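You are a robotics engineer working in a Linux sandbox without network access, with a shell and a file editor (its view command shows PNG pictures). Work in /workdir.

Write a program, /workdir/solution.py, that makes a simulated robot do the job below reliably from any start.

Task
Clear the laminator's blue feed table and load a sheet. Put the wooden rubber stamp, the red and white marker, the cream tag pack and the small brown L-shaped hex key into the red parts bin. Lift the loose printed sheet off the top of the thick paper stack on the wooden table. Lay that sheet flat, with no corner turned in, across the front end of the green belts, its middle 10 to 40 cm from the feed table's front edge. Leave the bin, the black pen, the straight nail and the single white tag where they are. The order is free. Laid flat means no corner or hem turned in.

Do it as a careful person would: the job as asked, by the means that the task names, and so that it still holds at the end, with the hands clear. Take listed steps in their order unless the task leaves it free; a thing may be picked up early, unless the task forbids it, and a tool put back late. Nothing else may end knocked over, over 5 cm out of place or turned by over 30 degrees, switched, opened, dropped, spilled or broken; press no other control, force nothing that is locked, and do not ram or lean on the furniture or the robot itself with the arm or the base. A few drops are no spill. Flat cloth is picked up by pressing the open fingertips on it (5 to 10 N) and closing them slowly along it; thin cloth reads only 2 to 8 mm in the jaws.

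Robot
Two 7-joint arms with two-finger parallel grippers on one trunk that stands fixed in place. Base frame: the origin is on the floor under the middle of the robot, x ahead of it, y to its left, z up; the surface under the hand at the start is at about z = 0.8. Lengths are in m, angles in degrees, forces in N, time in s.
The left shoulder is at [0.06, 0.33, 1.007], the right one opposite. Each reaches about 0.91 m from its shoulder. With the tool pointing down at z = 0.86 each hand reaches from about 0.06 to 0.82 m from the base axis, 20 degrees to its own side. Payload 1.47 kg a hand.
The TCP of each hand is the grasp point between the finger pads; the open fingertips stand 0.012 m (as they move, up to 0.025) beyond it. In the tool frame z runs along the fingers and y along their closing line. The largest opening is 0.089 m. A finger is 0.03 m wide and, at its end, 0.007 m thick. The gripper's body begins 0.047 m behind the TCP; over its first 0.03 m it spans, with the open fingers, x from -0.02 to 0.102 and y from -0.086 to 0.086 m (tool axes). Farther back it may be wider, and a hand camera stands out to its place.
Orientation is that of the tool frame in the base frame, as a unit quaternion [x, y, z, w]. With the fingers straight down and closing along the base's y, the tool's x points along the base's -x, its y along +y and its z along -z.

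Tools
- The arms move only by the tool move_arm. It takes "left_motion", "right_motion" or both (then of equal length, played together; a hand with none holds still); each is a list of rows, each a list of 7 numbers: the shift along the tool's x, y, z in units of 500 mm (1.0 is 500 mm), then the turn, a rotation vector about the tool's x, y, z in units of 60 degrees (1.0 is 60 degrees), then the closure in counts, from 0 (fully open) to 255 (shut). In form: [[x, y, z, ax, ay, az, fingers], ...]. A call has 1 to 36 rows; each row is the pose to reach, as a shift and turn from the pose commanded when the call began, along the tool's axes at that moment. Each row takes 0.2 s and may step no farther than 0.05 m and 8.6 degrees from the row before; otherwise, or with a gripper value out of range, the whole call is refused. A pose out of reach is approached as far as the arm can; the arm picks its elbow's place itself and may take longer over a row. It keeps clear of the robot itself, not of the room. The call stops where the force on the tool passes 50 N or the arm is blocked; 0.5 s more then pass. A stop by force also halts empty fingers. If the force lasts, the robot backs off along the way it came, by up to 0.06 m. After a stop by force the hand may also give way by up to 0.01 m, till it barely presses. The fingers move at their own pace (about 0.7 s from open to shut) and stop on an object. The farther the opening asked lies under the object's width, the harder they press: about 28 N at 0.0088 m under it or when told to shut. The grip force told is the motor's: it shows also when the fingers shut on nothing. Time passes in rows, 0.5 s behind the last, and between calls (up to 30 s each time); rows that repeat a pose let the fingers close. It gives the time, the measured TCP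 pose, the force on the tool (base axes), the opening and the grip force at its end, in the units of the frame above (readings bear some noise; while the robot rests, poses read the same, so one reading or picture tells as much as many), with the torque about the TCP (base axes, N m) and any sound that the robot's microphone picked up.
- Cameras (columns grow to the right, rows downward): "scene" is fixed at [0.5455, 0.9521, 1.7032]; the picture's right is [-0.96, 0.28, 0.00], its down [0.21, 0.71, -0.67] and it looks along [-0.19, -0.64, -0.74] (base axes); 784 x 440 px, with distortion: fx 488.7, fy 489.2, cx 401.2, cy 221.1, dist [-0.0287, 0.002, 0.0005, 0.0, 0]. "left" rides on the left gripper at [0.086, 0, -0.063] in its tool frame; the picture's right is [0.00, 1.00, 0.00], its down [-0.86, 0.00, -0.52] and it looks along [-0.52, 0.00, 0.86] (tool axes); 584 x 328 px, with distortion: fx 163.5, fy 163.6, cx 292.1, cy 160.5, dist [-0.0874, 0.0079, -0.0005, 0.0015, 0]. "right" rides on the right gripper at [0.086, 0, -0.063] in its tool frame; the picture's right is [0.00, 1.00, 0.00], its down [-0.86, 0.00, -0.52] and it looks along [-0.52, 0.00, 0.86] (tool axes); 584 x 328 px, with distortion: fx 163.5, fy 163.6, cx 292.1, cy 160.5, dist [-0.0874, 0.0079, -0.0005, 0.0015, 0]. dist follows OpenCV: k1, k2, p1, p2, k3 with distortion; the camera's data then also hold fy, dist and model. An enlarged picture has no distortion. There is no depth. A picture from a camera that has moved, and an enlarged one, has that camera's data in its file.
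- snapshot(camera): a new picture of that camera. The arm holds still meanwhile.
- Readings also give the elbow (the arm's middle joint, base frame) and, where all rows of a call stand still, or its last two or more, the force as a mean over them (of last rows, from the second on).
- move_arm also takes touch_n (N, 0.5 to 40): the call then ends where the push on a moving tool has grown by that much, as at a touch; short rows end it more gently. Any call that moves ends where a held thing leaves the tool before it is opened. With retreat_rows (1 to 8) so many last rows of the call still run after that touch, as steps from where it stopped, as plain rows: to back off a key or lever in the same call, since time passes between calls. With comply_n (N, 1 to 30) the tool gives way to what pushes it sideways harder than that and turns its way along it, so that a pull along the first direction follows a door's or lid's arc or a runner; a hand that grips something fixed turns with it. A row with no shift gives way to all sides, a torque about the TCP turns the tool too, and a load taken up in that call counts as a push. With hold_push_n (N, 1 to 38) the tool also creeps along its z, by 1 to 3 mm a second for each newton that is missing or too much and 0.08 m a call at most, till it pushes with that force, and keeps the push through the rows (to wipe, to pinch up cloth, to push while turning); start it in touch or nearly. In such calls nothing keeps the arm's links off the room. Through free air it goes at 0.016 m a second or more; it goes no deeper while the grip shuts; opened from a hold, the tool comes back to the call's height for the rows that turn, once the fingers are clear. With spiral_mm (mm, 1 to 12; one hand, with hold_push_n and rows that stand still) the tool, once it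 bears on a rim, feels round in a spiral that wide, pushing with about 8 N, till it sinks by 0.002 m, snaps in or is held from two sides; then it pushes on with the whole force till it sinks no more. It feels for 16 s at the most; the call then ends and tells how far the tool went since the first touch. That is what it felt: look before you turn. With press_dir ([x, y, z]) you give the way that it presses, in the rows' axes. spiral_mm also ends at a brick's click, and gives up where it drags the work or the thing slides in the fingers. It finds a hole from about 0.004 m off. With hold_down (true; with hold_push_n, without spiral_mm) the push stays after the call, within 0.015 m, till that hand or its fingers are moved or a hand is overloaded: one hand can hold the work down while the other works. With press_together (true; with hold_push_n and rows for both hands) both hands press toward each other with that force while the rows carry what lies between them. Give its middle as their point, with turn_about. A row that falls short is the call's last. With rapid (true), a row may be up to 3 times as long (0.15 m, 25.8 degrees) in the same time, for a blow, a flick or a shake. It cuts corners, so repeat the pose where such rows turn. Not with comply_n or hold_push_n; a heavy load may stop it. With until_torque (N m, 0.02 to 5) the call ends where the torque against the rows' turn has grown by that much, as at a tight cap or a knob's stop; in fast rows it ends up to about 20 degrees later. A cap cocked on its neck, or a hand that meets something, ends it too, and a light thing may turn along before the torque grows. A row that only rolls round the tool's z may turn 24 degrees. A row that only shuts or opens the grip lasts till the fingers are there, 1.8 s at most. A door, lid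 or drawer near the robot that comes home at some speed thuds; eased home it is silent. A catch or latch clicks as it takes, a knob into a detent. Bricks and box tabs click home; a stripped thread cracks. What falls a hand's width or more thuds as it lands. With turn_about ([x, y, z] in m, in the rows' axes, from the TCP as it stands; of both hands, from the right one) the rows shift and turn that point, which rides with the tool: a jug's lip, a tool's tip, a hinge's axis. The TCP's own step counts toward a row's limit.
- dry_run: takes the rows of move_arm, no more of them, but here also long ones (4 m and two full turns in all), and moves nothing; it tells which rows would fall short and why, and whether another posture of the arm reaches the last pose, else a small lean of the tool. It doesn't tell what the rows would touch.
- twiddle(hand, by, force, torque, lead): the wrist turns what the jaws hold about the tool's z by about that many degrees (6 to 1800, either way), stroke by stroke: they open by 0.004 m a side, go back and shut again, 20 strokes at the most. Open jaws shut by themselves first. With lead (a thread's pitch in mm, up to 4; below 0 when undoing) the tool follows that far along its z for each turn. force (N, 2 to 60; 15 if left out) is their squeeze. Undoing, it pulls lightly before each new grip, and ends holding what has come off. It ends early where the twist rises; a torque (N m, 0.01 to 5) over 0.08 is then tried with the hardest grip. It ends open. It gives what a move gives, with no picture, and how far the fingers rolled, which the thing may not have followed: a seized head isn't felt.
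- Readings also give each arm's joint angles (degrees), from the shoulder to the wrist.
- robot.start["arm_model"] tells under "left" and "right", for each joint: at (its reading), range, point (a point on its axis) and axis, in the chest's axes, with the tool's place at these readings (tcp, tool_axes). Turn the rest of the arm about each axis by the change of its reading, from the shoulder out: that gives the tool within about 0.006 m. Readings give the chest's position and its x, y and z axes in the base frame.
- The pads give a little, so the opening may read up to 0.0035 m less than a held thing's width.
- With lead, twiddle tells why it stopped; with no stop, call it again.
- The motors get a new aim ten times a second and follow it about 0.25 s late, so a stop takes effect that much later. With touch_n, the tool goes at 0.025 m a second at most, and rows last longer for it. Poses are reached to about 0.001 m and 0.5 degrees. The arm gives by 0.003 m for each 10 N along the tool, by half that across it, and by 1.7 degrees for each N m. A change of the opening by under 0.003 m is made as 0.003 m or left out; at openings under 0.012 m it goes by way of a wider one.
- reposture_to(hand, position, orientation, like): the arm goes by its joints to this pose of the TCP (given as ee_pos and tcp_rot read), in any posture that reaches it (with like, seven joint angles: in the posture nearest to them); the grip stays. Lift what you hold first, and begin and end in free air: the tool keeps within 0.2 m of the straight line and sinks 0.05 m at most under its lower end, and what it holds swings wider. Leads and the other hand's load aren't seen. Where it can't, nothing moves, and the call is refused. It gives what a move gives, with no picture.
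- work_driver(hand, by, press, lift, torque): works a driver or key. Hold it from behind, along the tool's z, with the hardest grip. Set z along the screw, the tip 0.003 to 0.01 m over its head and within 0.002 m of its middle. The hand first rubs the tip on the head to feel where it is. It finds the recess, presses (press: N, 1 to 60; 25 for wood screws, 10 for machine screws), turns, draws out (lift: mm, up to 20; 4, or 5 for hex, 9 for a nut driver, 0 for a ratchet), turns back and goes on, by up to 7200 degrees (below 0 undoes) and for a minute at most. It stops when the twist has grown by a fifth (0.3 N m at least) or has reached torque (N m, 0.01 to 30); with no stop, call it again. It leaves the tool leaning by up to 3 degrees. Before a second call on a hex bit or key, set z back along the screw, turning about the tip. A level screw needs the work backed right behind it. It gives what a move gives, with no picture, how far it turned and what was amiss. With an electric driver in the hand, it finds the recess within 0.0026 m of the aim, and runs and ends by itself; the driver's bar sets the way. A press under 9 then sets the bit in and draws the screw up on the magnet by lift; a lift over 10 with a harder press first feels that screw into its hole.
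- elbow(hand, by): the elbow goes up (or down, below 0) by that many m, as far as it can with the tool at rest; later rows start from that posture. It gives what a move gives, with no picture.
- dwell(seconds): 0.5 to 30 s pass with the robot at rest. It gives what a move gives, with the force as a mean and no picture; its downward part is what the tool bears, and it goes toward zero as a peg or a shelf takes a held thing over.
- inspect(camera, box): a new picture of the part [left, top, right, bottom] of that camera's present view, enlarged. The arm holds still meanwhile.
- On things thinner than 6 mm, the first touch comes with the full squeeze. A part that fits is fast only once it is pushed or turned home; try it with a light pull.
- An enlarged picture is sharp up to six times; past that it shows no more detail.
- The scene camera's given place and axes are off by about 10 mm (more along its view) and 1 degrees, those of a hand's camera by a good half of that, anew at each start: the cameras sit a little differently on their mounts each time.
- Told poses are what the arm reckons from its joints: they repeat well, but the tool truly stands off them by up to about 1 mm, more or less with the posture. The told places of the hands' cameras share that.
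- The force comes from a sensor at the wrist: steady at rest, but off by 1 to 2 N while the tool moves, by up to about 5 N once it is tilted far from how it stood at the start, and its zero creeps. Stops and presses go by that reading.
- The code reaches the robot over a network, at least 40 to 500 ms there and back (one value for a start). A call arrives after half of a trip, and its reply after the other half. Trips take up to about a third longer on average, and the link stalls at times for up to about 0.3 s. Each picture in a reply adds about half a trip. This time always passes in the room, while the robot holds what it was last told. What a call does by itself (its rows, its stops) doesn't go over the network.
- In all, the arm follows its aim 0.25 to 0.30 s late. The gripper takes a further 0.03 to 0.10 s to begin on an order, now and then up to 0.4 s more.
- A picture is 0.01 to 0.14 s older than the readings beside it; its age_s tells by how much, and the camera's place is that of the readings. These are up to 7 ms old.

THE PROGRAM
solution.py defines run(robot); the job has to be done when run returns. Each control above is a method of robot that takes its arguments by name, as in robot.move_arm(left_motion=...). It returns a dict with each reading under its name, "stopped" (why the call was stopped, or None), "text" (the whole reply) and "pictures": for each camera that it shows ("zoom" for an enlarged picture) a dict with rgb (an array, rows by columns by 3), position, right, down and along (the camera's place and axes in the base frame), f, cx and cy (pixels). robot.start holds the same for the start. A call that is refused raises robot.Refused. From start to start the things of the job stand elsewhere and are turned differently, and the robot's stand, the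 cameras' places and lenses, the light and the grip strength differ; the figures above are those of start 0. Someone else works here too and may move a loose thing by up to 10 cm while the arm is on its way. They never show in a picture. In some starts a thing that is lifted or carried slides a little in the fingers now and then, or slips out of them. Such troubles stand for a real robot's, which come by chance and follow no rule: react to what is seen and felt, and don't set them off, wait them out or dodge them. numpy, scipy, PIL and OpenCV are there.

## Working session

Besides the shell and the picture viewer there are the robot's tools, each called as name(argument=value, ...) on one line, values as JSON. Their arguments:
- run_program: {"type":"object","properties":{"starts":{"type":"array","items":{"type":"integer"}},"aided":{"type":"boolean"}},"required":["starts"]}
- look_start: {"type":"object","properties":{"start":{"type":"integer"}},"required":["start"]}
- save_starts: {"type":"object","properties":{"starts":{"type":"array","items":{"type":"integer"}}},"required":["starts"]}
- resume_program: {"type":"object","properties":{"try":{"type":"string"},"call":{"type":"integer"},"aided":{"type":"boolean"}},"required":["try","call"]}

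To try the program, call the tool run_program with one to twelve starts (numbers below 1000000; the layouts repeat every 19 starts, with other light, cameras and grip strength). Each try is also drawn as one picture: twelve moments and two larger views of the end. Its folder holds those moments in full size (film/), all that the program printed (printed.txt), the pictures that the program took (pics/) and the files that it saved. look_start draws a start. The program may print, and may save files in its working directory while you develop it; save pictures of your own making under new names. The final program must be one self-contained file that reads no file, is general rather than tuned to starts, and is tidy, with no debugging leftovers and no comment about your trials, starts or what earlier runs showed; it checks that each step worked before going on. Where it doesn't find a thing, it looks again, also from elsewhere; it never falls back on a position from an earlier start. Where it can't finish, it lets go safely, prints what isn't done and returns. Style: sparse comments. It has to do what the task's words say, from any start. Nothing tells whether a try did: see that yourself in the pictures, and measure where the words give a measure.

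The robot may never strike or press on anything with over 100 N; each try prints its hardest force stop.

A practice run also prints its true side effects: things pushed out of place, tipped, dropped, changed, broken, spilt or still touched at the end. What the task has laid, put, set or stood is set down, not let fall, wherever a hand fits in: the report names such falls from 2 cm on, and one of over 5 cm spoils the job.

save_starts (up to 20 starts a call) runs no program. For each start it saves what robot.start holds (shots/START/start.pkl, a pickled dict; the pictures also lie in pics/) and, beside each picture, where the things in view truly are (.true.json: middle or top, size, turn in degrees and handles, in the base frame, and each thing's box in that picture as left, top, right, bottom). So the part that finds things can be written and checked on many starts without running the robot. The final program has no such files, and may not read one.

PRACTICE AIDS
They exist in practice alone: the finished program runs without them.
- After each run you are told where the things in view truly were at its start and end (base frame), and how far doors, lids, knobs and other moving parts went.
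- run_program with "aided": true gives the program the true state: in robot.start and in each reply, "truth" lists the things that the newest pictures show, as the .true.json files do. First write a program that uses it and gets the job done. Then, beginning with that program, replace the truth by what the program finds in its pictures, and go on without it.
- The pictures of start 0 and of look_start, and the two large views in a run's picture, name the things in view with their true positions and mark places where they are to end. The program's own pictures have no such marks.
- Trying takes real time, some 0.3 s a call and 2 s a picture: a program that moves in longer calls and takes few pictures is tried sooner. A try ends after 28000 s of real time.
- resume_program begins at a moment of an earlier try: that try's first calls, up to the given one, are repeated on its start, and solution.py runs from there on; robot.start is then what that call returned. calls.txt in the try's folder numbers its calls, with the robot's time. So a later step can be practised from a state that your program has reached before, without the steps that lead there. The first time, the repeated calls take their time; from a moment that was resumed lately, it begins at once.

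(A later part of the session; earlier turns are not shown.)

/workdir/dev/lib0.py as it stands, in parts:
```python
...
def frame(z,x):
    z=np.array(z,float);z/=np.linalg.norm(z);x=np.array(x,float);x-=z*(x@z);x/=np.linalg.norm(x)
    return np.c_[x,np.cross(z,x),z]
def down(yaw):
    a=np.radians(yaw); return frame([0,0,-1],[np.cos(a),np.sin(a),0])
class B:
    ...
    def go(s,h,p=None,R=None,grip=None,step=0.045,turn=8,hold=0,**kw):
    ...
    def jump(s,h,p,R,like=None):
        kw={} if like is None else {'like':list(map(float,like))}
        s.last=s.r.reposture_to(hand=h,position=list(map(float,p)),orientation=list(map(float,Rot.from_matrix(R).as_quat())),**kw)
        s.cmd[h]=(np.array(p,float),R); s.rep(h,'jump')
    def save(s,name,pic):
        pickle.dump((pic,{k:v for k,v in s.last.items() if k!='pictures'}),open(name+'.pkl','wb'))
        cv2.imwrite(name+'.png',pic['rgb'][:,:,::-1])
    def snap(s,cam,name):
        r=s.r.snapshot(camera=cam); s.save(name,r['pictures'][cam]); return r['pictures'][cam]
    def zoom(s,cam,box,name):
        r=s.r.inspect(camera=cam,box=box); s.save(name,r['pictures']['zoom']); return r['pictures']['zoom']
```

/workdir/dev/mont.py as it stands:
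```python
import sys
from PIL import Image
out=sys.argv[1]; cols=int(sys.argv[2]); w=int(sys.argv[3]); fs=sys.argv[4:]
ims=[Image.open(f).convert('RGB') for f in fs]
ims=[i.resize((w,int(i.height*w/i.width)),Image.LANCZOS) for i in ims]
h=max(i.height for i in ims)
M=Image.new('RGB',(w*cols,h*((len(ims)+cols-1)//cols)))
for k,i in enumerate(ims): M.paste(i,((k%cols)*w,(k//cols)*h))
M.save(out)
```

View /workdir/m.png

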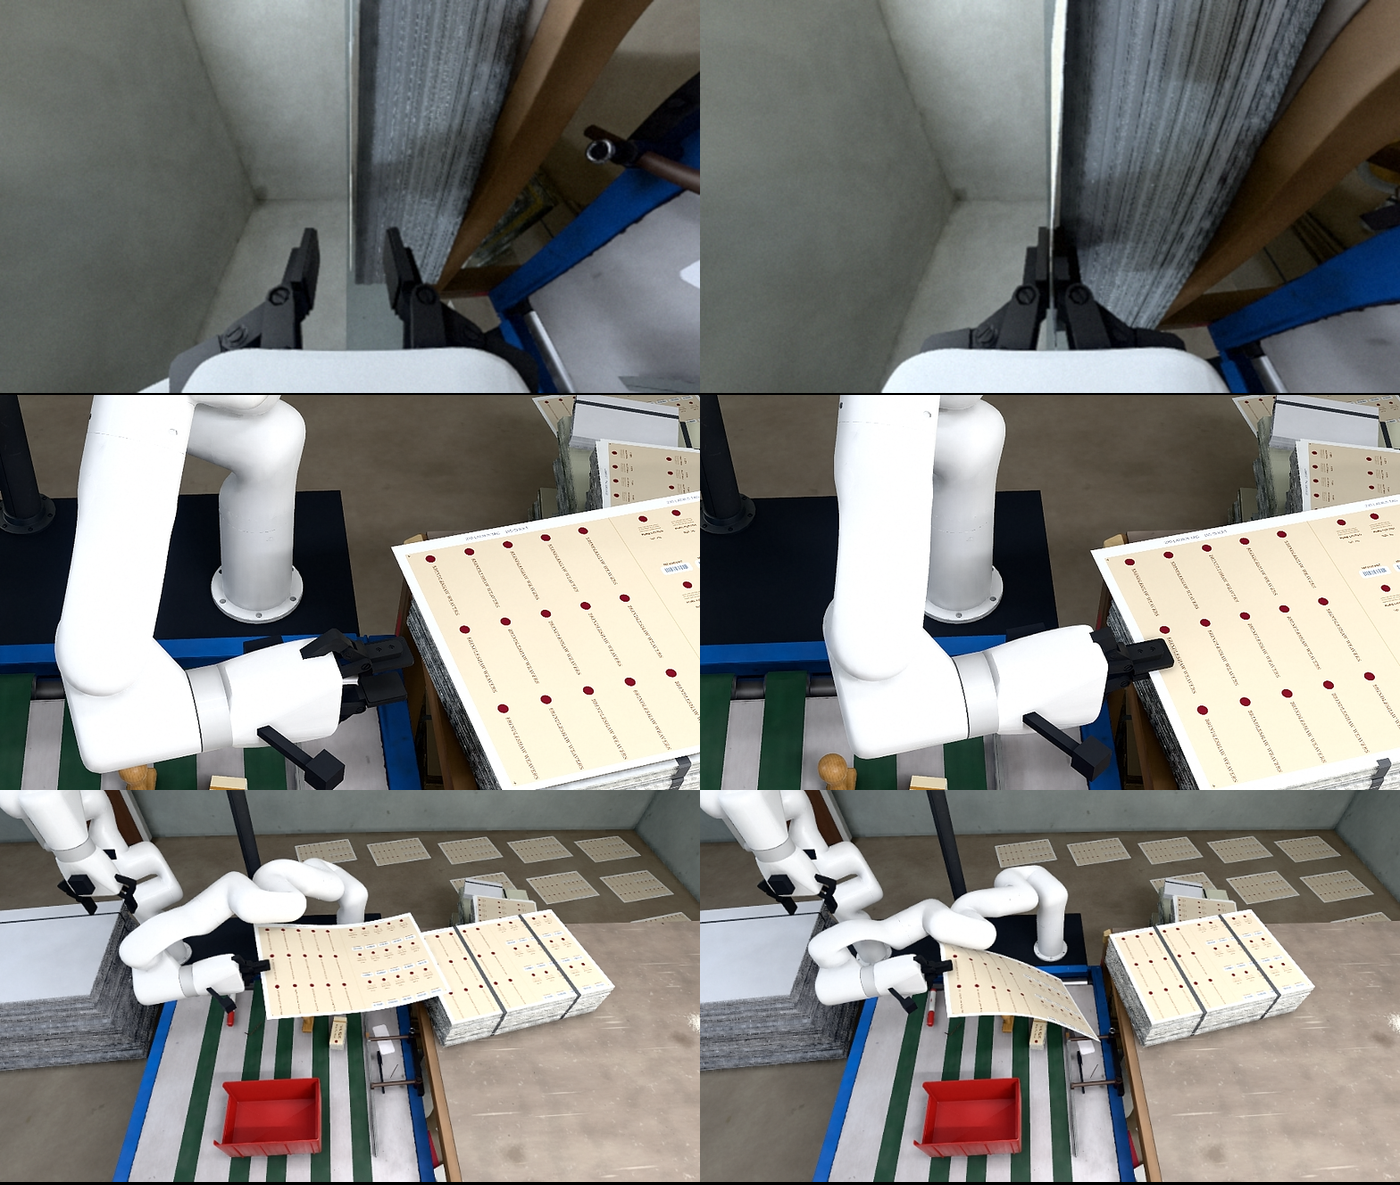

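```bash
cd /workdir; cat > dev/e2.py <<'E'
def tilted(yaw,pitch):
    return down(yaw)@Rot.from_euler('y',pitch,degrees=True).as_matrix()
def project(c,P):
    d=np.array(P)-c['position']; z=d@c['along']
    x,y=d@c['right']/z,d@c['down']/z
    k=c.get('dist',np.zeros(5)); r2=x*x+y*y; g=1+k[0]*r2+k[1]*r2*r2
    return np.array([c['cx']+c['f']*x*g,c['cy']+c['f']*y*g])
def run(robot):
    b=B(robot)
    T={t['name']:t for t in robot.start['truth']}
    x0,y0,_=T['feed belts']['top']
    b.jump('right',[0.25,-0.55,1.25],down(-90),like=[-40,-20,0,90,0,100,40])
    views=[([x0,y0+0.0,1.12],-90,15),([x0+0.08,y0,1.10],0,0),([x0,y0+0.02,1.12],90,20),([x0-0.02,y0,1.15],-150,10)]
    for i,(p,yaw,pitch) in enumerate(views):
        if i==0: b.jump('left',p,tilted(yaw,pitch),like=[25,-10,0,100,0,100,60])
        elif i==3:
            b.go('left',p,tilted(-30,0)); b.go('left',p,tilted(yaw,pitch))
        else: b.go('left',p,tilted(yaw,pitch))
        c=b.snap('left',f'v{i}')
        for n,w in [('parts bin',60),('hex key',50),('rubber stamp',50)]:
            if n not in T: continue
            u=project(c,T[n]['centre']); h=w*328/584
            if n=='parts bin': w,h=100,70
            try:
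                z=b.zoom('left',[float(max(0,u[0]-w)),float(max(0,u[1]-h)),float(min(583,u[0]+w)),float(min(327,u[1]+h))],f'v{i}_{n[:3]}')
                print(n,u,{k:(v if k!='rgb' else v.shape) for k,v in z.items()})
            except robot.Refused as e: print(e)
    if abs(T['rubber stamp']['centre'][0]-0.608)<0.002:
        b.jump('right',[0.35,-0.32,1.15],frame([0.0,0.857,-0.515],[0,0,-1])@np.diag([-1,-1,1]) if 0 else frame([0,0.857,0.515],[0,0,1]))
        for yaw in (-90,0):
            for g in (0,100,150,255):
                b.go('left',[0.35,0.1,1.1],down(yaw),grip=g,hold=5)
                c=b.r.snapshot(camera='right')['pictures']['right'] if g==0 else c
                u=project(c,[0.35,0.1,1.17])
                b.zoom('right',[float(u[0]-75),float(u[1]-42),float(u[0]+75),float(u[1]+42)],f'g{yaw}_{g}')
                if yaw==0: b.snap('left',f'f{g}')
E
cat dev/lib0.py dev/e2.py > solution.py
```

```text
(no output)
```

run_program(starts=[12], aided=true)

```text
start 12: the program crashed; ended at 26 s after 23 calls; force stops 0; side effects: none; picture: runs/003_start12/film.png
truly, at the start (base frame, m): rubber stamp middle [0.608, 0.113, 0.84], turned 77.0 degrees; parts bin middle [0.73, 0.11, 0.864], turned 0.0 degrees; hex key middle [0.385, -0.059, 0.803], turned -31.0 degrees; outsize tag pack middle [0.428, 0.187, 0.819], turned -124.0 degrees; marker pen middle [0.531, -0.029, 0.809], turned 7.0 degrees; printed sheet middle [0.395, 0.711, 1.048], its own corners [[0.2, 0.905, 1.048], [0.291, 0.457, 1.048], [0.59, 0.518, 1.048], [0.499, 0.966, 1.048]], 100% lying open; feed belts top [0.44, 0.115, 0.802], turned -90.0 degrees
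truly, at the end (base frame, m): rubber stamp middle [0.608, 0.113, 0.84], turned 77.0 degrees; parts bin middle [0.73, 0.11, 0.864], turned 0.0 degrees; hex key middle [0.385, -0.059, 0.803], turned -31.0 degrees; outsize tag pack middle [0.428, 0.187, 0.819], turned -124.0 degrees; marker pen middle [0.531, -0.029, 0.809], turned 7.0 degrees; printed sheet middle [0.395, 0.711, 1.048], its own corners [[0.2, 0.905, 1.048], [0.291, 0.457, 1.048], [0.59, 0.518, 1.048], [0.499, 0.966, 1.048]], 100% lying open; feed belts top [0.44, 0.115, 0.802], turned -90.0 degrees; front belt roller middle [0.254, 0.116, 0.774], turned to 0.0 degrees (shut 0.0, open 360.0)
truly, parts that move: front belt roller turns from 0 (shut) to 360 (open) degrees: 0 at the start, 0 to 0 on the way, 0 at the end; side guide slides from 0 (shut) to 30 (open) mm: 0 at the start, 0 to 0 on the way, 0 at the end; guide clamp screw turns from 0 (shut) to 180 (open) degrees: 0 at the start, 0 to 0 on the way, 0 at the end
[363.825  165.0666] {'position': array([0.4399, 0.195 , 1.2093]), 'right': array([ 1.    ,  0.0022, -0.0018]), 'down': array([ 0.0025, -0.9817,  0.1903]), 'along': array([-0.0014, -0.1903, -0.9817]), 'f': 896.3, 'cx': -119.5, 'cy': 136.6, 'age_s': 0.033, 'rgb': (327, 584, 3)}
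go t 20.1 [0.4204, 0.1164, 1.1498] err [ 0.4  1.4 -0.2] F [0.0, -0.4, 0.0] o 0.0888 g 0.0 q [151.4, 15.7, -130.9, 96.5, 11.6, 93.9, -9.7] None
go t 24.9 [0.4196, 0.1153, 1.1498] err [-0.4  0.3 -0.2] F [-0.4, 0.1, 1.0] o 0.0888 g 0.0 q [150.9, 7.9, -130.3, 91.4, 13.9, 99.8, -128.4] None
parts bin [237.141  224.5141] {'position': array([0.3554, 0.0783, 1.2277]), 'right': array([-0.5009,  0.8655, -0.0021]), 'down': array([0.8066, 0.4677, 0.3616]), 'along': array([ 0.314 ,  0.1794, -0.9323]), 'f': 321.8, 'cx': 426.8, 'cy': 12.7, 'age_s': 0.043, 'rgb': (327, 584, 3)}
hex key [236.9553  79.8934] {'position': array([0.3555, 0.0783, 1.2277]), 'right': array([-0.5009,  0.8655, -0.0022]), 'down': array([0.8066, 0.4677, 0.3616]), 'along': array([ 0.314 ,  0.1794, -0.9323]), 'f': 819.4, 'cx': 592.6, 'cy': 592.5, 'age_s': 0.036, 'rgb': (327, 584, 3)}
rubber stamp [257.406  189.4859] {'position': array([0.3555, 0.0783, 1.2277]), 'right': array([-0.5009,  0.8655, -0.0022]), 'down': array([0.8066, 0.4677, 0.3616]), 'along': array([ 0.314 ,  0.1793, -0.9323]), 'f': 915.4, 'cx': 495.4, 'cy': -5.1, 'age_s': 0.052, 'rgb': (327, 584, 3)}
Traceback (most recent call last):
  File "solution.py", line 75, in run
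    b.jump('right',[0.35,-0.32,1.15],frame([0.0,0.857,-0.515],[0,0,-1])@np.diag([-1,-1,1]) if 0 else frame([0,0.857,0.515],[0,0,1]))
    ~~~~~~^^^^^^^^^^^^^^^^^^^^^^^^^^^^^^^^^^^^^^^^^^^^^^^^^^^^^^^^^^^^^^^^^^^^^^^^^^^^^^^^^^^^^^^^^^^^^^^^^^^^^^^^^^^^^^^^^^^^^^^^^^
  File "solution.py", line 38, in jump
    s.last=s.r.reposture_to(hand=h,position=list(map(float,p)),orientation=list(map(float,Rot.from_matrix(R).as_quat())),**kw)
           ~~~~~~~~~~~~~~~~^^^^^^^^^^^^^^^^^^^^^^^^^^^^^^^^^^^^^^^^^^^^^^^^^^^^^^^^^^^^^^^^^^^^^^^^^^^^^^^^^^^^^^^^^^^^^^^^^^^
Refused: it found no way there; nothing moved
```

```bash
cd /workdir/runs/003_start12; grep -E '^(go|jump)' printed.txt; python3 ../../dev/mont.py /workdir/m.png 3 520 v0.png v0_par.png v0_hex.png v1.png v1_par.png v1_rub.png v2.png v2_par.png v2_hex.png v3.png v3_par.png v3_rub.png
```

```text
jump t 4.3 [0.2494, -0.55, 1.2502] err [-0.6  0.   0.2] F [0.7, 0.1, 0.4] o 0.0888 g 0.0 q [-41.5, -24.5, -4.6, 92.1, -2.2, 112.4, 43.6] None
jump t 7.3 [0.4399, 0.1144, 1.1196] err [-0.1 -0.6 -0.4] F [-0.3, 0.1, 0.7] o 0.0888 g 0.1 q [108.9, -41.0, -59.5, 107.1, -25.5, 83.6, -37.2] None
go t 11.1 [0.5196, 0.115, 1.1003] err [-0.4  0.   0.3] F [0.0, 0.0, 0.0] o 0.0888 g 0.0 q [143.5, -16.1, -107.4, 87.2, -15.2, 87.8, 35.9] None
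go t 15.6 [0.4401, 0.1364, 1.1198] err [ 0.1  1.4 -0.2] F [1.4, -0.2, -1.1] o 0.0888 g 0.0 q [133.0, -0.1, -96.3, 91.7, -16.3, 100.3, 125.6] None
go t 20.1 [0.4204, 0.1164, 1.1498] err [ 0.4  1.4 -0.2] F [0.0, -0.4, 0.0] o 0.0888 g 0.0 q [151.4, 15.7, -130.9, 96.5, 11.6, 93.9, -9.7] None
go t 24.9 [0.4196, 0.1153, 1.1498] err [-0.4  0.3 -0.2] F [-0.4, 0.1, 1.0] o 0.0888 g 0.0 q [150.9, 7.9, -130.3, 91.4, 13.9, 99.8, -128.4] None
```

View /workdir/m.png

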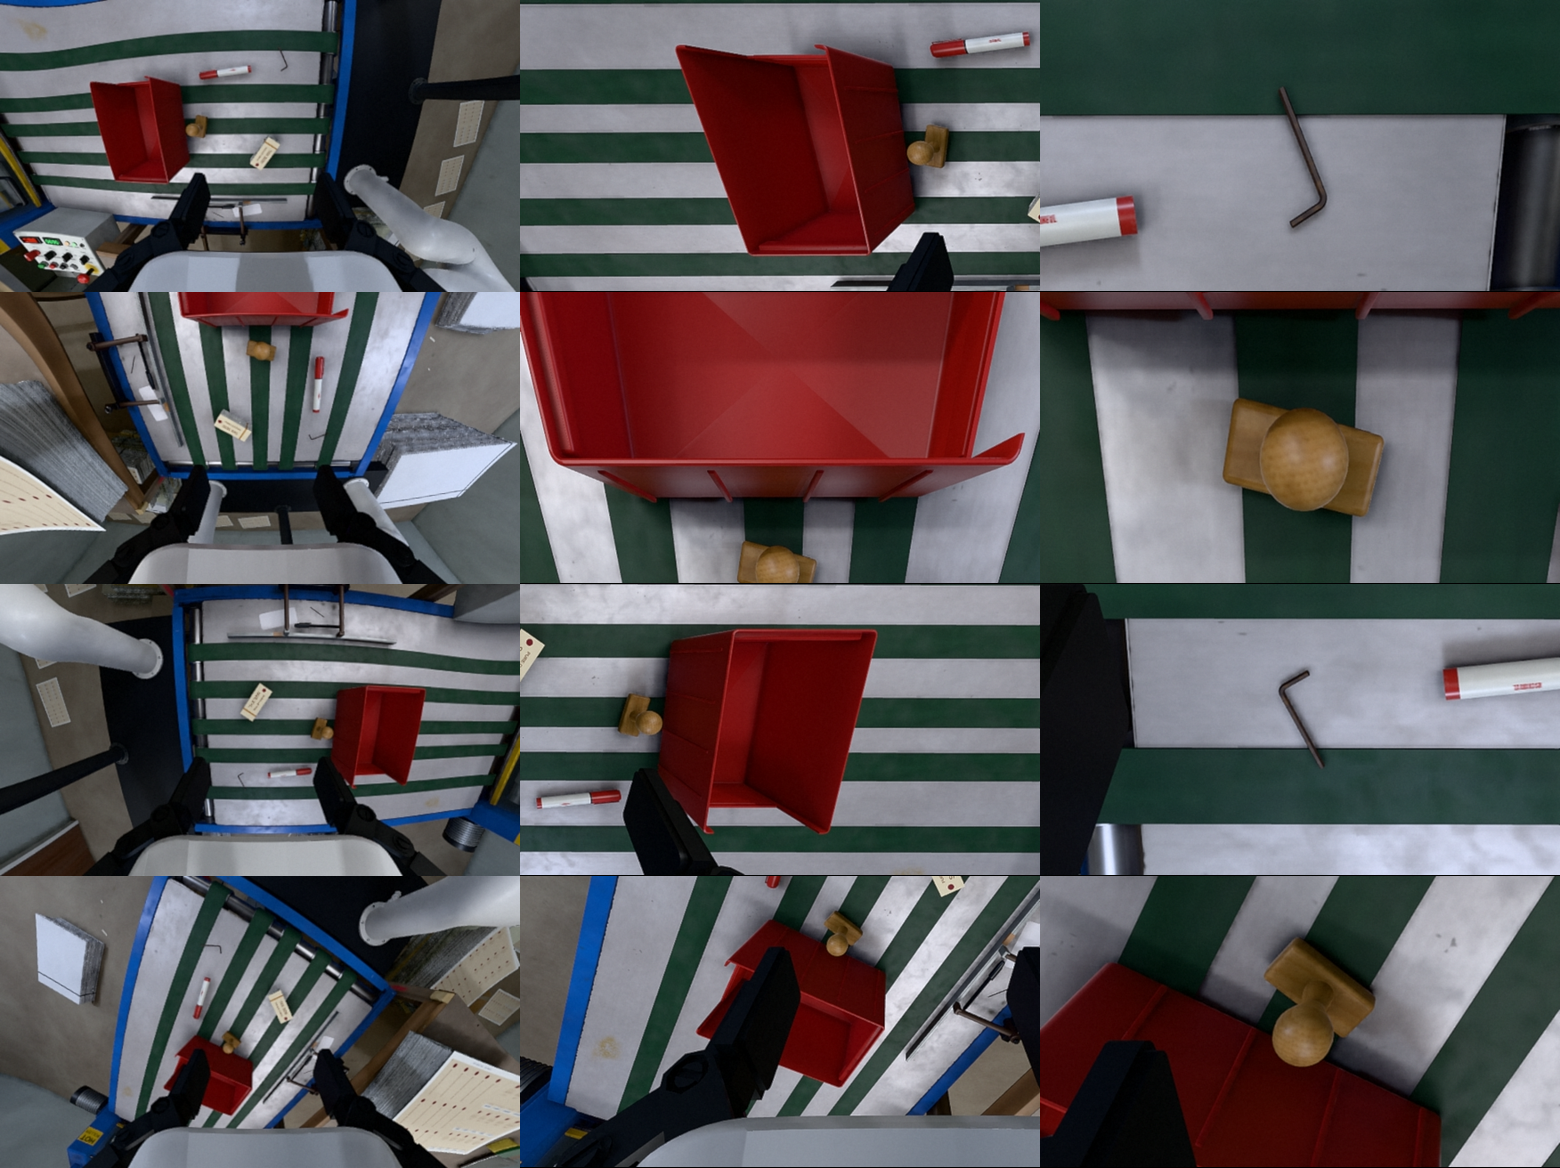

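```bash
cd /workdir; cat > dev/cal.py <<'E'
import numpy as np, cv2, pickle
from scipy.spatial.transform import Rotation as Rot
from scipy.optimize import least_squares
from scipy import ndimage as ndi
np.set_printoptions(precision=4,suppress=True,linewidth=200)
TABLE=0.801
class View:
    def __init__(s,pic,mount=None):
        s.pic=pic; s.rgb=pic['rgb']; s.h,s.w=s.rgb.shape[:2]
        s.K=np.array([[pic['f'],0,pic['cx']],[0,pic.get('fy',pic['f']),pic['cy']],[0,0,1.]])
        s.dist=np.array(pic.get('dist',np.zeros(5)),float)
        s.told=np.array(pic['position'],float),Rot.from_matrix(np.c_[pic['right'],pic['down'],pic['along']]).as_matrix()
        s.correct(np.zeros(6) if mount is None else mount)
    def correct(s,m):
        p,R=s.told; s.p=p+R@m[:3]; s.R=R@Rot.from_rotvec(m[3:6]).as_matrix()
    def project(s,P):
        d=(np.asarray(P,float)-s.p)@s.R
        z=np.maximum(d[...,2],1e-3); x,y=d[...,0]/z,d[...,1]/z
        k1,k2,p1,p2,_=s.dist; r2=x*x+y*y; g=1+k1*r2+k2*r2*r2
        u=x*g+2*p1*x*y+p2*(r2+2*x*x); v=y*g+p1*(r2+2*y*y)+2*p2*x*y
        return np.stack([u*s.K[0,0]+s.K[0,2],v*s.K[1,1]+s.K[1,2]],-1).clip(-9000,9000)
    def rays(s,uv):
        n=cv2.undistortPointsIter(np.asarray(uv,float).reshape(-1,1,2),s.K,s.dist,None,None,(3,30,1e-6)).reshape(-1,2)
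        return np.c_[n,np.ones(len(n))]
    def to_plane(s,uv,z):
        d=s.rays(uv)@s.R.T
        return s.p+d*((z-s.p[2])/d[:,2:3])
    def overhead(s,xs,ys,z,img=None):
        X,Y=np.meshgrid(xs,ys,indexing='ij')
        uv=s.project(np.stack([X,Y,np.full_like(X,z)],-1)).astype(np.float32)
        return cv2.remap((s.rgb if img is None else img).astype(np.float32),uv[...,0],uv[...,1],cv2.INTER_LINEAR,borderValue=0)
def load(f,m=None): return View(pickle.load(open(f,'rb'))[0],m)
def belt_points(v,xs,yr):
    ys=np.arange(yr[0],yr[1],0.001)
    top=v.overhead(xs,ys,TABLE)
    out=[]
    for x,row in zip(xs,top):
        row=ndi.gaussian_filter1d(row,1.5,axis=0)
        green=(row[:,1]>1.25*row[:,0])&(row[:,1]>1.02*row[:,2])&(row[:,1]>15)
        for sl, in ndi.find_objects(ndi.label(green)[0]):
            a,b=sl.start,sl.stop
            if not 28<b-a<60 or a<16 or b>len(ys)-17: continue
            lum=row[:,0]; dark=np.median(lum[a:b]); e=[]
            for i0,sg in((a,-1),(b-1,1)):
                idx=i0+sg*np.arange(-6,15); side=row[idx[-4:]].mean(0)
                if side.min()<0.7*side.max() or side[0]<2.2*dark: break
                half=(side[0]+dark)/2; k=np.argmax(lum[idx]>half)
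                if k==0: break
                e.append(idx[k-1]+sg*(half-lum[idx[k-1]])/(lum[idx[k]]-lum[idx[k-1]]))
            if len(e)==2: out.append([x,ys[0]+0.001*np.mean(e),TABLE,0.001*(e[1]-e[0])])
    return np.array(out)
def calibrate(views,x0,y0):
    pts=[belt_points(v,np.arange(x0-0.13,x0+0.45,0.008),(y0-0.32,y0+0.32)) for v in views]
    rays=[v.rays(v.project(p[:,:3])) for v,p in zip(views,pts)]
    Y=np.concatenate([p[:,1] for p in pts])
    o=np.sort(Y); groups=[g for g in np.split(o,np.flatnonzero(np.diff(o)>0.015)+1) if len(g)>20]
    lines=np.array([np.median(g) for g in groups])
    which=[np.abs(p[:,1:2]-lines).argmin(1) for p in pts]
    def res(a):
        r=[]
        for v,d,k in zip(views,rays,which):
            v.correct(a[:6]); d=d@v.R.T; t=(a[6]-v.p[2])/d[:,2]; P=v.p+d*t[:,None]
            r.append((P[:,1]-a[8:][k]-a[7]*(P[:,0]-x0))/t*163/0.3)
        return np.concatenate(r+[a[:3]/0.005,a[3:6]/0.01,[(a[6]-TABLE)/0.01]])
    f=least_squares(res,np.r_[np.zeros(6),TABLE,0,lines],loss='soft_l1',x_scale=0.001)
    cov=np.linalg.inv(f.jac.T@f.jac)
    print([len(p) for p in pts],'width',np.median(np.concatenate(pts)[:,3]),'rms',np.median(abs(f.fun)),'\n',f.x,'\n',np.sqrt(np.diag(cov)))
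    for v in views: v.correct(f.x[:6])
    return f.x
if __name__=='__main__':
    V=[load(f'/workdir/runs/003_start12/v{i}.pkl') for i in range(4)]
    a=calibrate(V[:3],0.44,0.115)
    V=[load(f'/workdir/runs/003_start12/v{i}.pkl') for i in range(4)]
    a=calibrate(V,0.44,0.115)
    xs=np.arange(0.15,0.9,0.001);ys=np.arange(-0.3,0.55,0.001)
    T=[v.overhead(xs,ys,0.801) for v in V]
    cv2.imwrite('/workdir/m.png',np.mean([T[0],T[2]],0)[:,:,::-1]*1.3)
E
python3 dev/cal.py
cat > dev/e3.py <<'E'
def project(c,P):
    d=np.array(P)-c['position']; z=d@c['along']
    x,y=d@c['right']/z,d@c['down']/z
    k=c.get('dist',np.zeros(5)); r2=x*x+y*y; g=1+k[0]*r2+k[1]*r2*r2
    return np.array([c['cx']+c['f']*x*g,c['cy']+c['f']*y*g])
def tilted(yaw,pitch):
    return down(yaw)@Rot.from_euler('y',pitch,degrees=True).as_matrix()
def run(robot):
    b=B(robot)
    b.jump('right',[0.25,-0.55,1.25],down(-90),like=[-40,-20,0,90,0,100,40])
    b.jump('left',[0.4,0.2,1.15],down(-90),like=[25,-10,0,100,0,100,60])
    b.go('right',[0.42,-0.2,1.2],tilted(-90,-60))
    print(b.cmd['right'])
    for yaw in (-90,0):
        for g in (0,100,150,255):
            b.go('left',[0.42,0.12,1.15],down(yaw),grip=g,hold=5)
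            c=b.r.snapshot(camera='right')['pictures']['right'] if g==0 else c
            u=project(c,[0.42,0.12,1.22])
            b.zoom('right',[float(u[0]-90),float(u[1]-50),float(u[0]+90),float(u[1]+50)],f'g{yaw}_{g}')
            if yaw==0: b.snap('left',f'f{g}')
    b.go('right',[0.25,-0.55,1.25],down(-90))
    for i,(p,yaw,pit) in enumerate([([0.66,0.13,1.08],0,-10),([0.66,0.15,1.05],-90,0),([0.66,0.0,0.98],-90,0)]):
        b.go('left',p,tilted(yaw,pit)); c=b.snap('left',f'w{i}')
        u=project(c,[0.73,0.11,0.88])
        b.zoom('left',[float(max(0,u[0]-130)),float(max(0,u[1]-100)),float(min(583,u[0]+130)),float(min(327,u[1]+100))],f'w{i}z')
E
cat dev/lib0.py dev/e3.py > solution.py
```

```text
[224, 183, 171] width 0.04688549708761275 rms 0.20449954805695483 
 [-0.0012  0.0012  0.0004 -0.0029  0.003  -0.0022  0.8086  0.0022 -0.0965  0.0296  0.1153  0.2184  0.316 ] 
 [0.0004 0.001  0.005  0.0007 0.0012 0.004  0.0039 0.004  0.0033 0.0015 0.0003 0.0013 0.0027]
[224, 183, 171, 237] width 0.046873981047421694 rms 0.20642931454218344 
 [-0.0002  0.0022 -0.0179 -0.0028  0.0033 -0.0025  0.8086  0.0024 -0.1071  0.0247  0.1143  0.222   0.324 ] 
 [0.0004 0.0009 0.0029 0.0006 0.0012 0.0034 0.0032 0.0035 0.001  0.0004 0.0001 0.0004 0.0009][ WARN:0@0.704] global loadsave.cpp:1063 imwrite_ Unsupported depth image for selected encoder is fallbacked to CV_8U.
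```

run_program(starts=[12], aided=true)

```text
start 12: the program ran to its end; ended at 42 s after 35 calls; force stops 0; side effects: none; picture: runs/004_start12/film.png
truly, at the start (base frame, m): rubber stamp middle [0.608, 0.113, 0.84], turned 77.0 degrees; parts bin middle [0.73, 0.11, 0.864], turned 0.0 degrees; hex key middle [0.385, -0.059, 0.803], turned -31.0 degrees; outsize tag pack middle [0.428, 0.187, 0.819], turned -124.0 degrees; marker pen middle [0.531, -0.029, 0.809], turned 7.0 degrees; printed sheet middle [0.395, 0.711, 1.048], its own corners [[0.2, 0.905, 1.048], [0.291, 0.457, 1.048], [0.59, 0.518, 1.048], [0.499, 0.966, 1.048]], 100% lying open; feed belts top [0.44, 0.115, 0.802], turned -90.0 degrees
truly, at the end (base frame, m): rubber stamp middle [0.608, 0.113, 0.84], turned 77.0 degrees; parts bin middle [0.73, 0.11, 0.864], turned 0.0 degrees; hex key middle [0.385, -0.059, 0.803], turned -31.0 degrees; outsize tag pack middle [0.428, 0.187, 0.819], turned -124.0 degrees; marker pen middle [0.531, -0.029, 0.809], turned 7.0 degrees; printed sheet middle [0.395, 0.711, 1.048], its own corners [[0.2, 0.905, 1.048], [0.291, 0.457, 1.048], [0.59, 0.518, 1.048], [0.499, 0.966, 1.048]], 100% lying open; feed belts top [0.44, 0.115, 0.802], turned -90.0 degrees; conveyor belts middle [1.005, 0.113, 0.794], slid to 0.0 (shut 0.0, open 500.0); pen middle [0.599, 0.393, 0.804], turned -89.0 degrees; side guide middle [0.576, 0.397, 0.823], slid to 0.0 (shut 0.0, open 0.03); pen cap middle [0.551, 0.393, 0.805], turned -89.0 degrees
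truly, parts that move: front belt roller turns from 0 (shut) to 360 (open) degrees: 0 at the start, 0 to 0 on the way, 0 at the end; side guide slides from 0 (shut) to 30 (open) mm: 0 at the start, 0 to 0 on the way, 0 at the end; guide clamp screw turns from 0 (shut) to 180 (open) degrees: 0 at the start, 0 to 0 on the way, 0 at the end; conveyor belts slides from 0 (shut) to 500000 (open) mm: 0 at the start, 0 to 0 on the way, 0 at the end
jump t 4.3 [0.2494, -0.55, 1.2502] err [-0.6  0.   0.2] F [0.7, 0.1, 0.4] o 0.0888 g 0.0 q [-41.5, -24.5, -4.6, 92.1, -2.2, 112.4, 43.6] None
jump t 7.3 [0.4001, 0.1995, 1.15] err [ 0.1 -0.5  0. ] F [0.1, -0.2, 0.0] o 0.0888 g 0.1 q [101.7, -41.8, -48.7, 104.1, -31.0, 104.3, -37.0] None
go t 9.8 [0.4201, -0.1999, 1.1999] err [ 0.1  0.1 -0.1] F [0.0, -0.3, 0.2] o 0.0888 g 0.1 q [-30.6, -21.0, 12.2, 116.4, 61.3, 103.8, 74.9] None
(array([ 0.42, -0.2 ,  1.2 ]), array([[ 0.   , -1.   , -0.   ],
       [-0.5  , -0.   ,  0.866],
       [-0.866, -0.   , -0.5  ]]))
go t 11.8 [0.4199, 0.1201, 1.1502] err [-0.1  0.1  0.2] F [0.2, 0.1, 0.0] o 0.0888 g 0.1 q [114.2, -29.5, -60.4, 95.7, -25.6, 99.1, -36.9] None
go t 14.4 [0.42, 0.1201, 1.1502] err [0.  0.1 0.2] F [0.2, 0.0, 0.0] o 0.054 g 0.1 q [114.2, -29.5, -60.4, 95.7, -25.6, 99.1, -36.9] None
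go t 16.6 [0.42, 0.1201, 1.1502] err [0.  0.1 0.2] F [0.2, 0.2, 0.0] o 0.0368 g 0.1 q [114.2, -29.5, -60.4, 95.7, -25.6, 99.1, -36.9] None
go t 19.1 [0.42, 0.1201, 1.1502] err [0.  0.1 0.2] F [0.2, 0.0, 0.1] o 0.0 g 21.4 q [114.2, -29.5, -60.4, 95.7, -25.6, 99.1, -36.9] None
go t 23.4 [0.4198, 0.12, 1.1497] err [-0.2  0.  -0.3] F [0.0, -0.3, 0.0] o 0.0883 g 0.1 q [92.8, -17.4, -50.9, 96.9, -13.4, 94.2, 42.2] None
go t 26.2 [0.4198, 0.12, 1.1497] err [-0.2  0.  -0.3] F [0.1, -0.2, 0.0] o 0.0536 g 0.2 q [92.8, -17.4, -50.9, 96.9, -13.4, 94.2, 42.2] None
go t 28.6 [0.4198, 0.12, 1.1497] err [-0.2  0.  -0.3] F [0.1, -0.3, 0.1] o 0.0364 g 0.1 q [92.8, -17.4, -50.9, 96.9, -13.4, 94.2, 42.2] None
go t 31.1 [0.4198, 0.12, 1.1497] err [-0.2  0.  -0.3] F [0.0, -0.3, 0.1] o 0.0 g 21.5 q [92.8, -17.4, -50.9, 96.9, -13.4, 94.2, 42.2] None
go t 34.2 [0.2494, -0.5498, 1.2505] err [-0.6  0.2  0.5] F [0.0, 0.2, 0.0] o 0.0888 g 0.0 q [-43.2, -24.6, -3.6, 92.2, -1.7, 112.2, 42.8] None
go t 36.6 [0.6196, 0.1293, 1.0912] err [-40.4  -0.7  11.2] F [-0.3, -0.3, 0.3] o 0.0 g 21.1 q [27.2, 52.0, -46.4, 20.7, 40.0, 120.6, 11.9] None

go t 40.0 [0.6593, 0.1502, 1.0497] err [-0.7  0.2 -0.3] F [0.1, 0.1, -0.3] o 0.0 g 21.5 q [35.1, 37.5, -34.0, 55.7, 20.0, 91.9, -82.5] None
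go t 42.1 [0.6594, -0.0007, 0.9803] err [-0.6 -0.7  0.3] F [0.1, -0.1, 0.0] o 0.0 g 21.3 q [36.9, 57.6, -29.4, 30.2, 24.7, 95.3, -67.4] None
```

View /workdir/m.png

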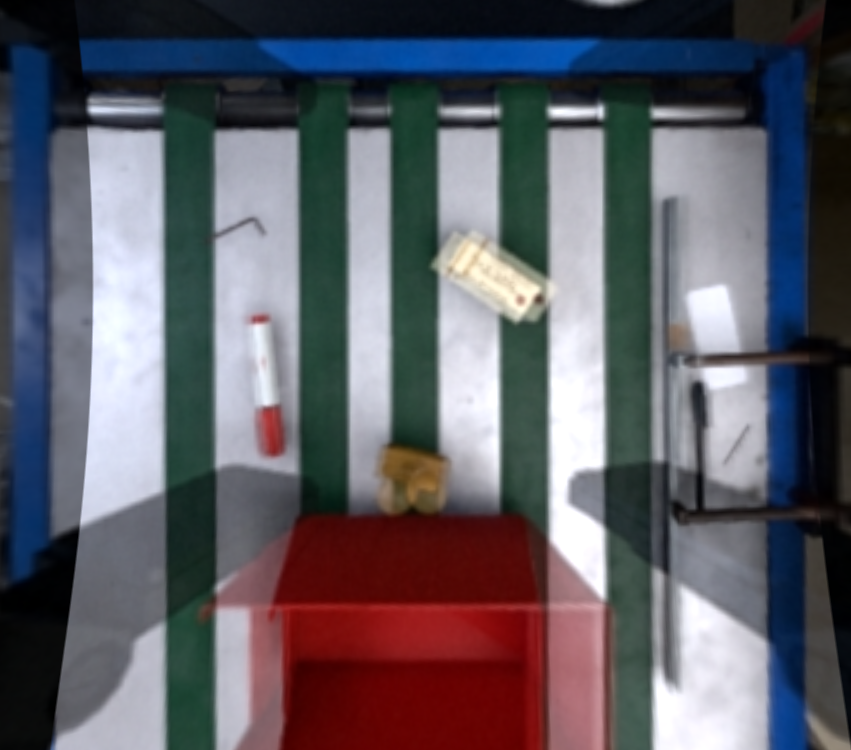

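```bash
cd /workdir; cat > dev/g.py <<'E'
import sys; sys.path.insert(0,'/workdir/dev')
from cal import *
out=[]
for yaw in (-90,0):
    row=[]
    for g in (0,150,255):
        v=load(f'/workdir/runs/004_start12/g{yaw}_{g}.pkl')
        a=np.arange(-0.12,0.12,0.0005); z=np.arange(0.2,-0.04,-0.0005)
        A,Z=np.meshgrid(a,z)
        P=np.stack([0.42+A,np.full_like(A,0.12),1.15+Z],-1)
        uv=v.project(P).astype(np.float32)
        im=cv2.remap(v.rgb,uv[...,0],uv[...,1],cv2.INTER_LINEAR)
        im=(255*(im/255.)**0.6).astype(np.uint8)
        for k in range(0,480,40):
            cv2.line(im,(k,0),(k,479),(255,255,0) if k!=240 else (255,0,0),1); cv2.line(im,(0,k),(479,k),(255,255,0) if k!=400 else (255,0,0),1)
        row.append(im)
    out.append(np.hstack(row))
cv2.imwrite('/workdir/m.png',np.vstack(out)[:,:,::-1])
E
python3 dev/g.py; cd runs/004_start12; python3 ../../dev/mont.py /workdir/m2.png 3 500 w0z.png w1z.png w2z.png f0.png f150.png f255.png
```

```text
(no output)
```

View /workdir/m.png

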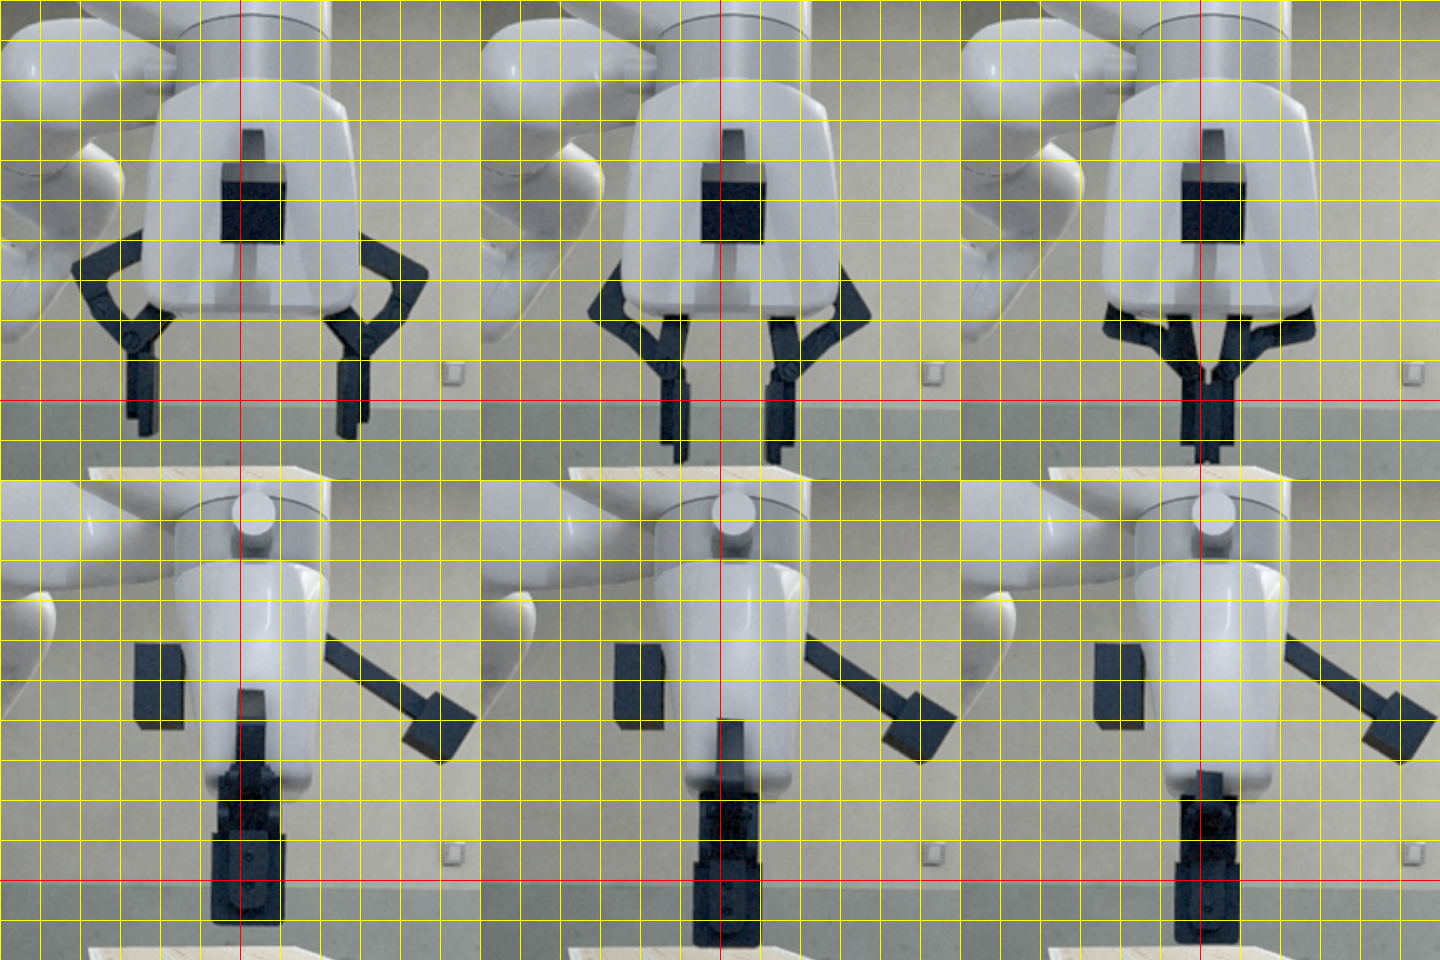

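View /workdir/m2.png

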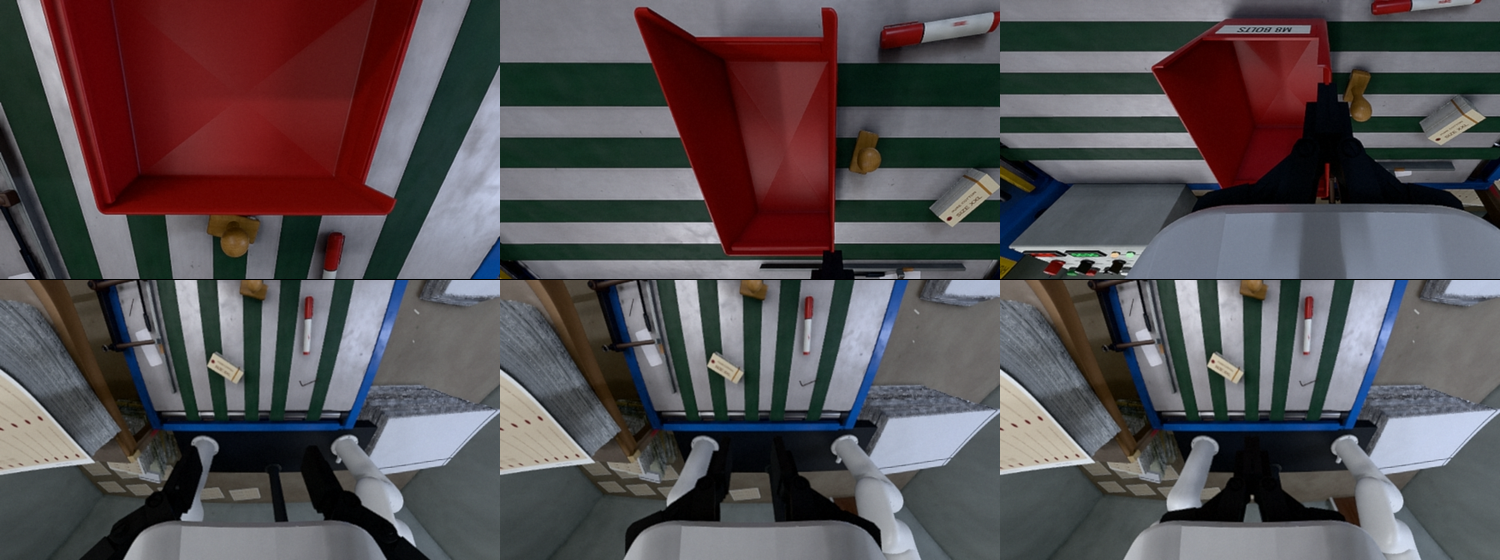

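```bash
cd /workdir; sed -i 's/\[(a\[6\]-TABLE)\/0.01\]/[(a[6]-TABLE)\/0.0002]/' dev/cal.py; cat > dev/g2.py <<'E'
import sys; sys.path.insert(0,'/workdir/dev')
from cal import *
V=[load(f'/workdir/runs/003_start12/v{i}.pkl') for i in range(4)]+[load(f'/workdir/runs/004_start12/{n}.pkl') for n in ('w0','w1','w2','f255')]
a=calibrate(V,0.44,0.115); m=a[:6]; np.save('/workdir/dev/m12.npy',m)
def plane(v,o,ea,eb,na,nb,res=0.0005):
    A,Bb=np.meshgrid(np.arange(na)*res,np.arange(nb)*res)
    P=np.array(o)+A[...,None]*np.array(ea)+Bb[...,None]*np.array(eb)
    uv=v.project(P).astype(np.float32)
    im=cv2.remap(v.rgb,uv[...,0],uv[...,1],cv2.INTER_CUBIC)
    im=(255*(im/255.)**0.6).astype(np.uint8)
    for k in range(0,600,40):
        for j in range(0,600,40): cv2.drawMarker(im,(k,j),(255,255,0),0,5)
    return im
if __name__=='__main__':
  R='/workdir/runs/'
  w0,w1,w2=[load(R+f'004_start12/w{i}z.pkl',m) for i in range(3)]
  v0,v1,v2=[load(R+f'003_start12/v{i}_par.pkl',m) for i in range(3)]
  top=lambda v,z: plane(v,[0.63,-0.03,z],[0,1,0],[1,0,0],560,400)
  side=lambda v,x: plane(v,[x,-0.03,0.98],[0,1,0],[0,0,-1],560,400)
  cv2.imwrite('/workdir/m.png',np.vstack([np.hstack([top(w1,0.927),top(v2,0.927),top(w1,0.805)]),np.hstack([top(w0,0.805),side(v0,0.657),side(w2,0.80)])])[:,:,::-1])
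E
python3 dev/g2.py
```

```text
[224, 183, 171, 237, 183, 151, 195, 161] width 0.04690385100245476 rms 0.24440441085104642 
 [-0.0003 -0.0002 -0.0106 -0.0042  0.0023  0.0004  0.8012 -0.0004 -0.1068  0.025   0.1146  0.2223  0.3242] 
 [0.0002 0.0002 0.0003 0.0003 0.0003 0.0003 0.0003 0.0004 0.0001 0.0001 0.0001 0.0001 0.0001]
```

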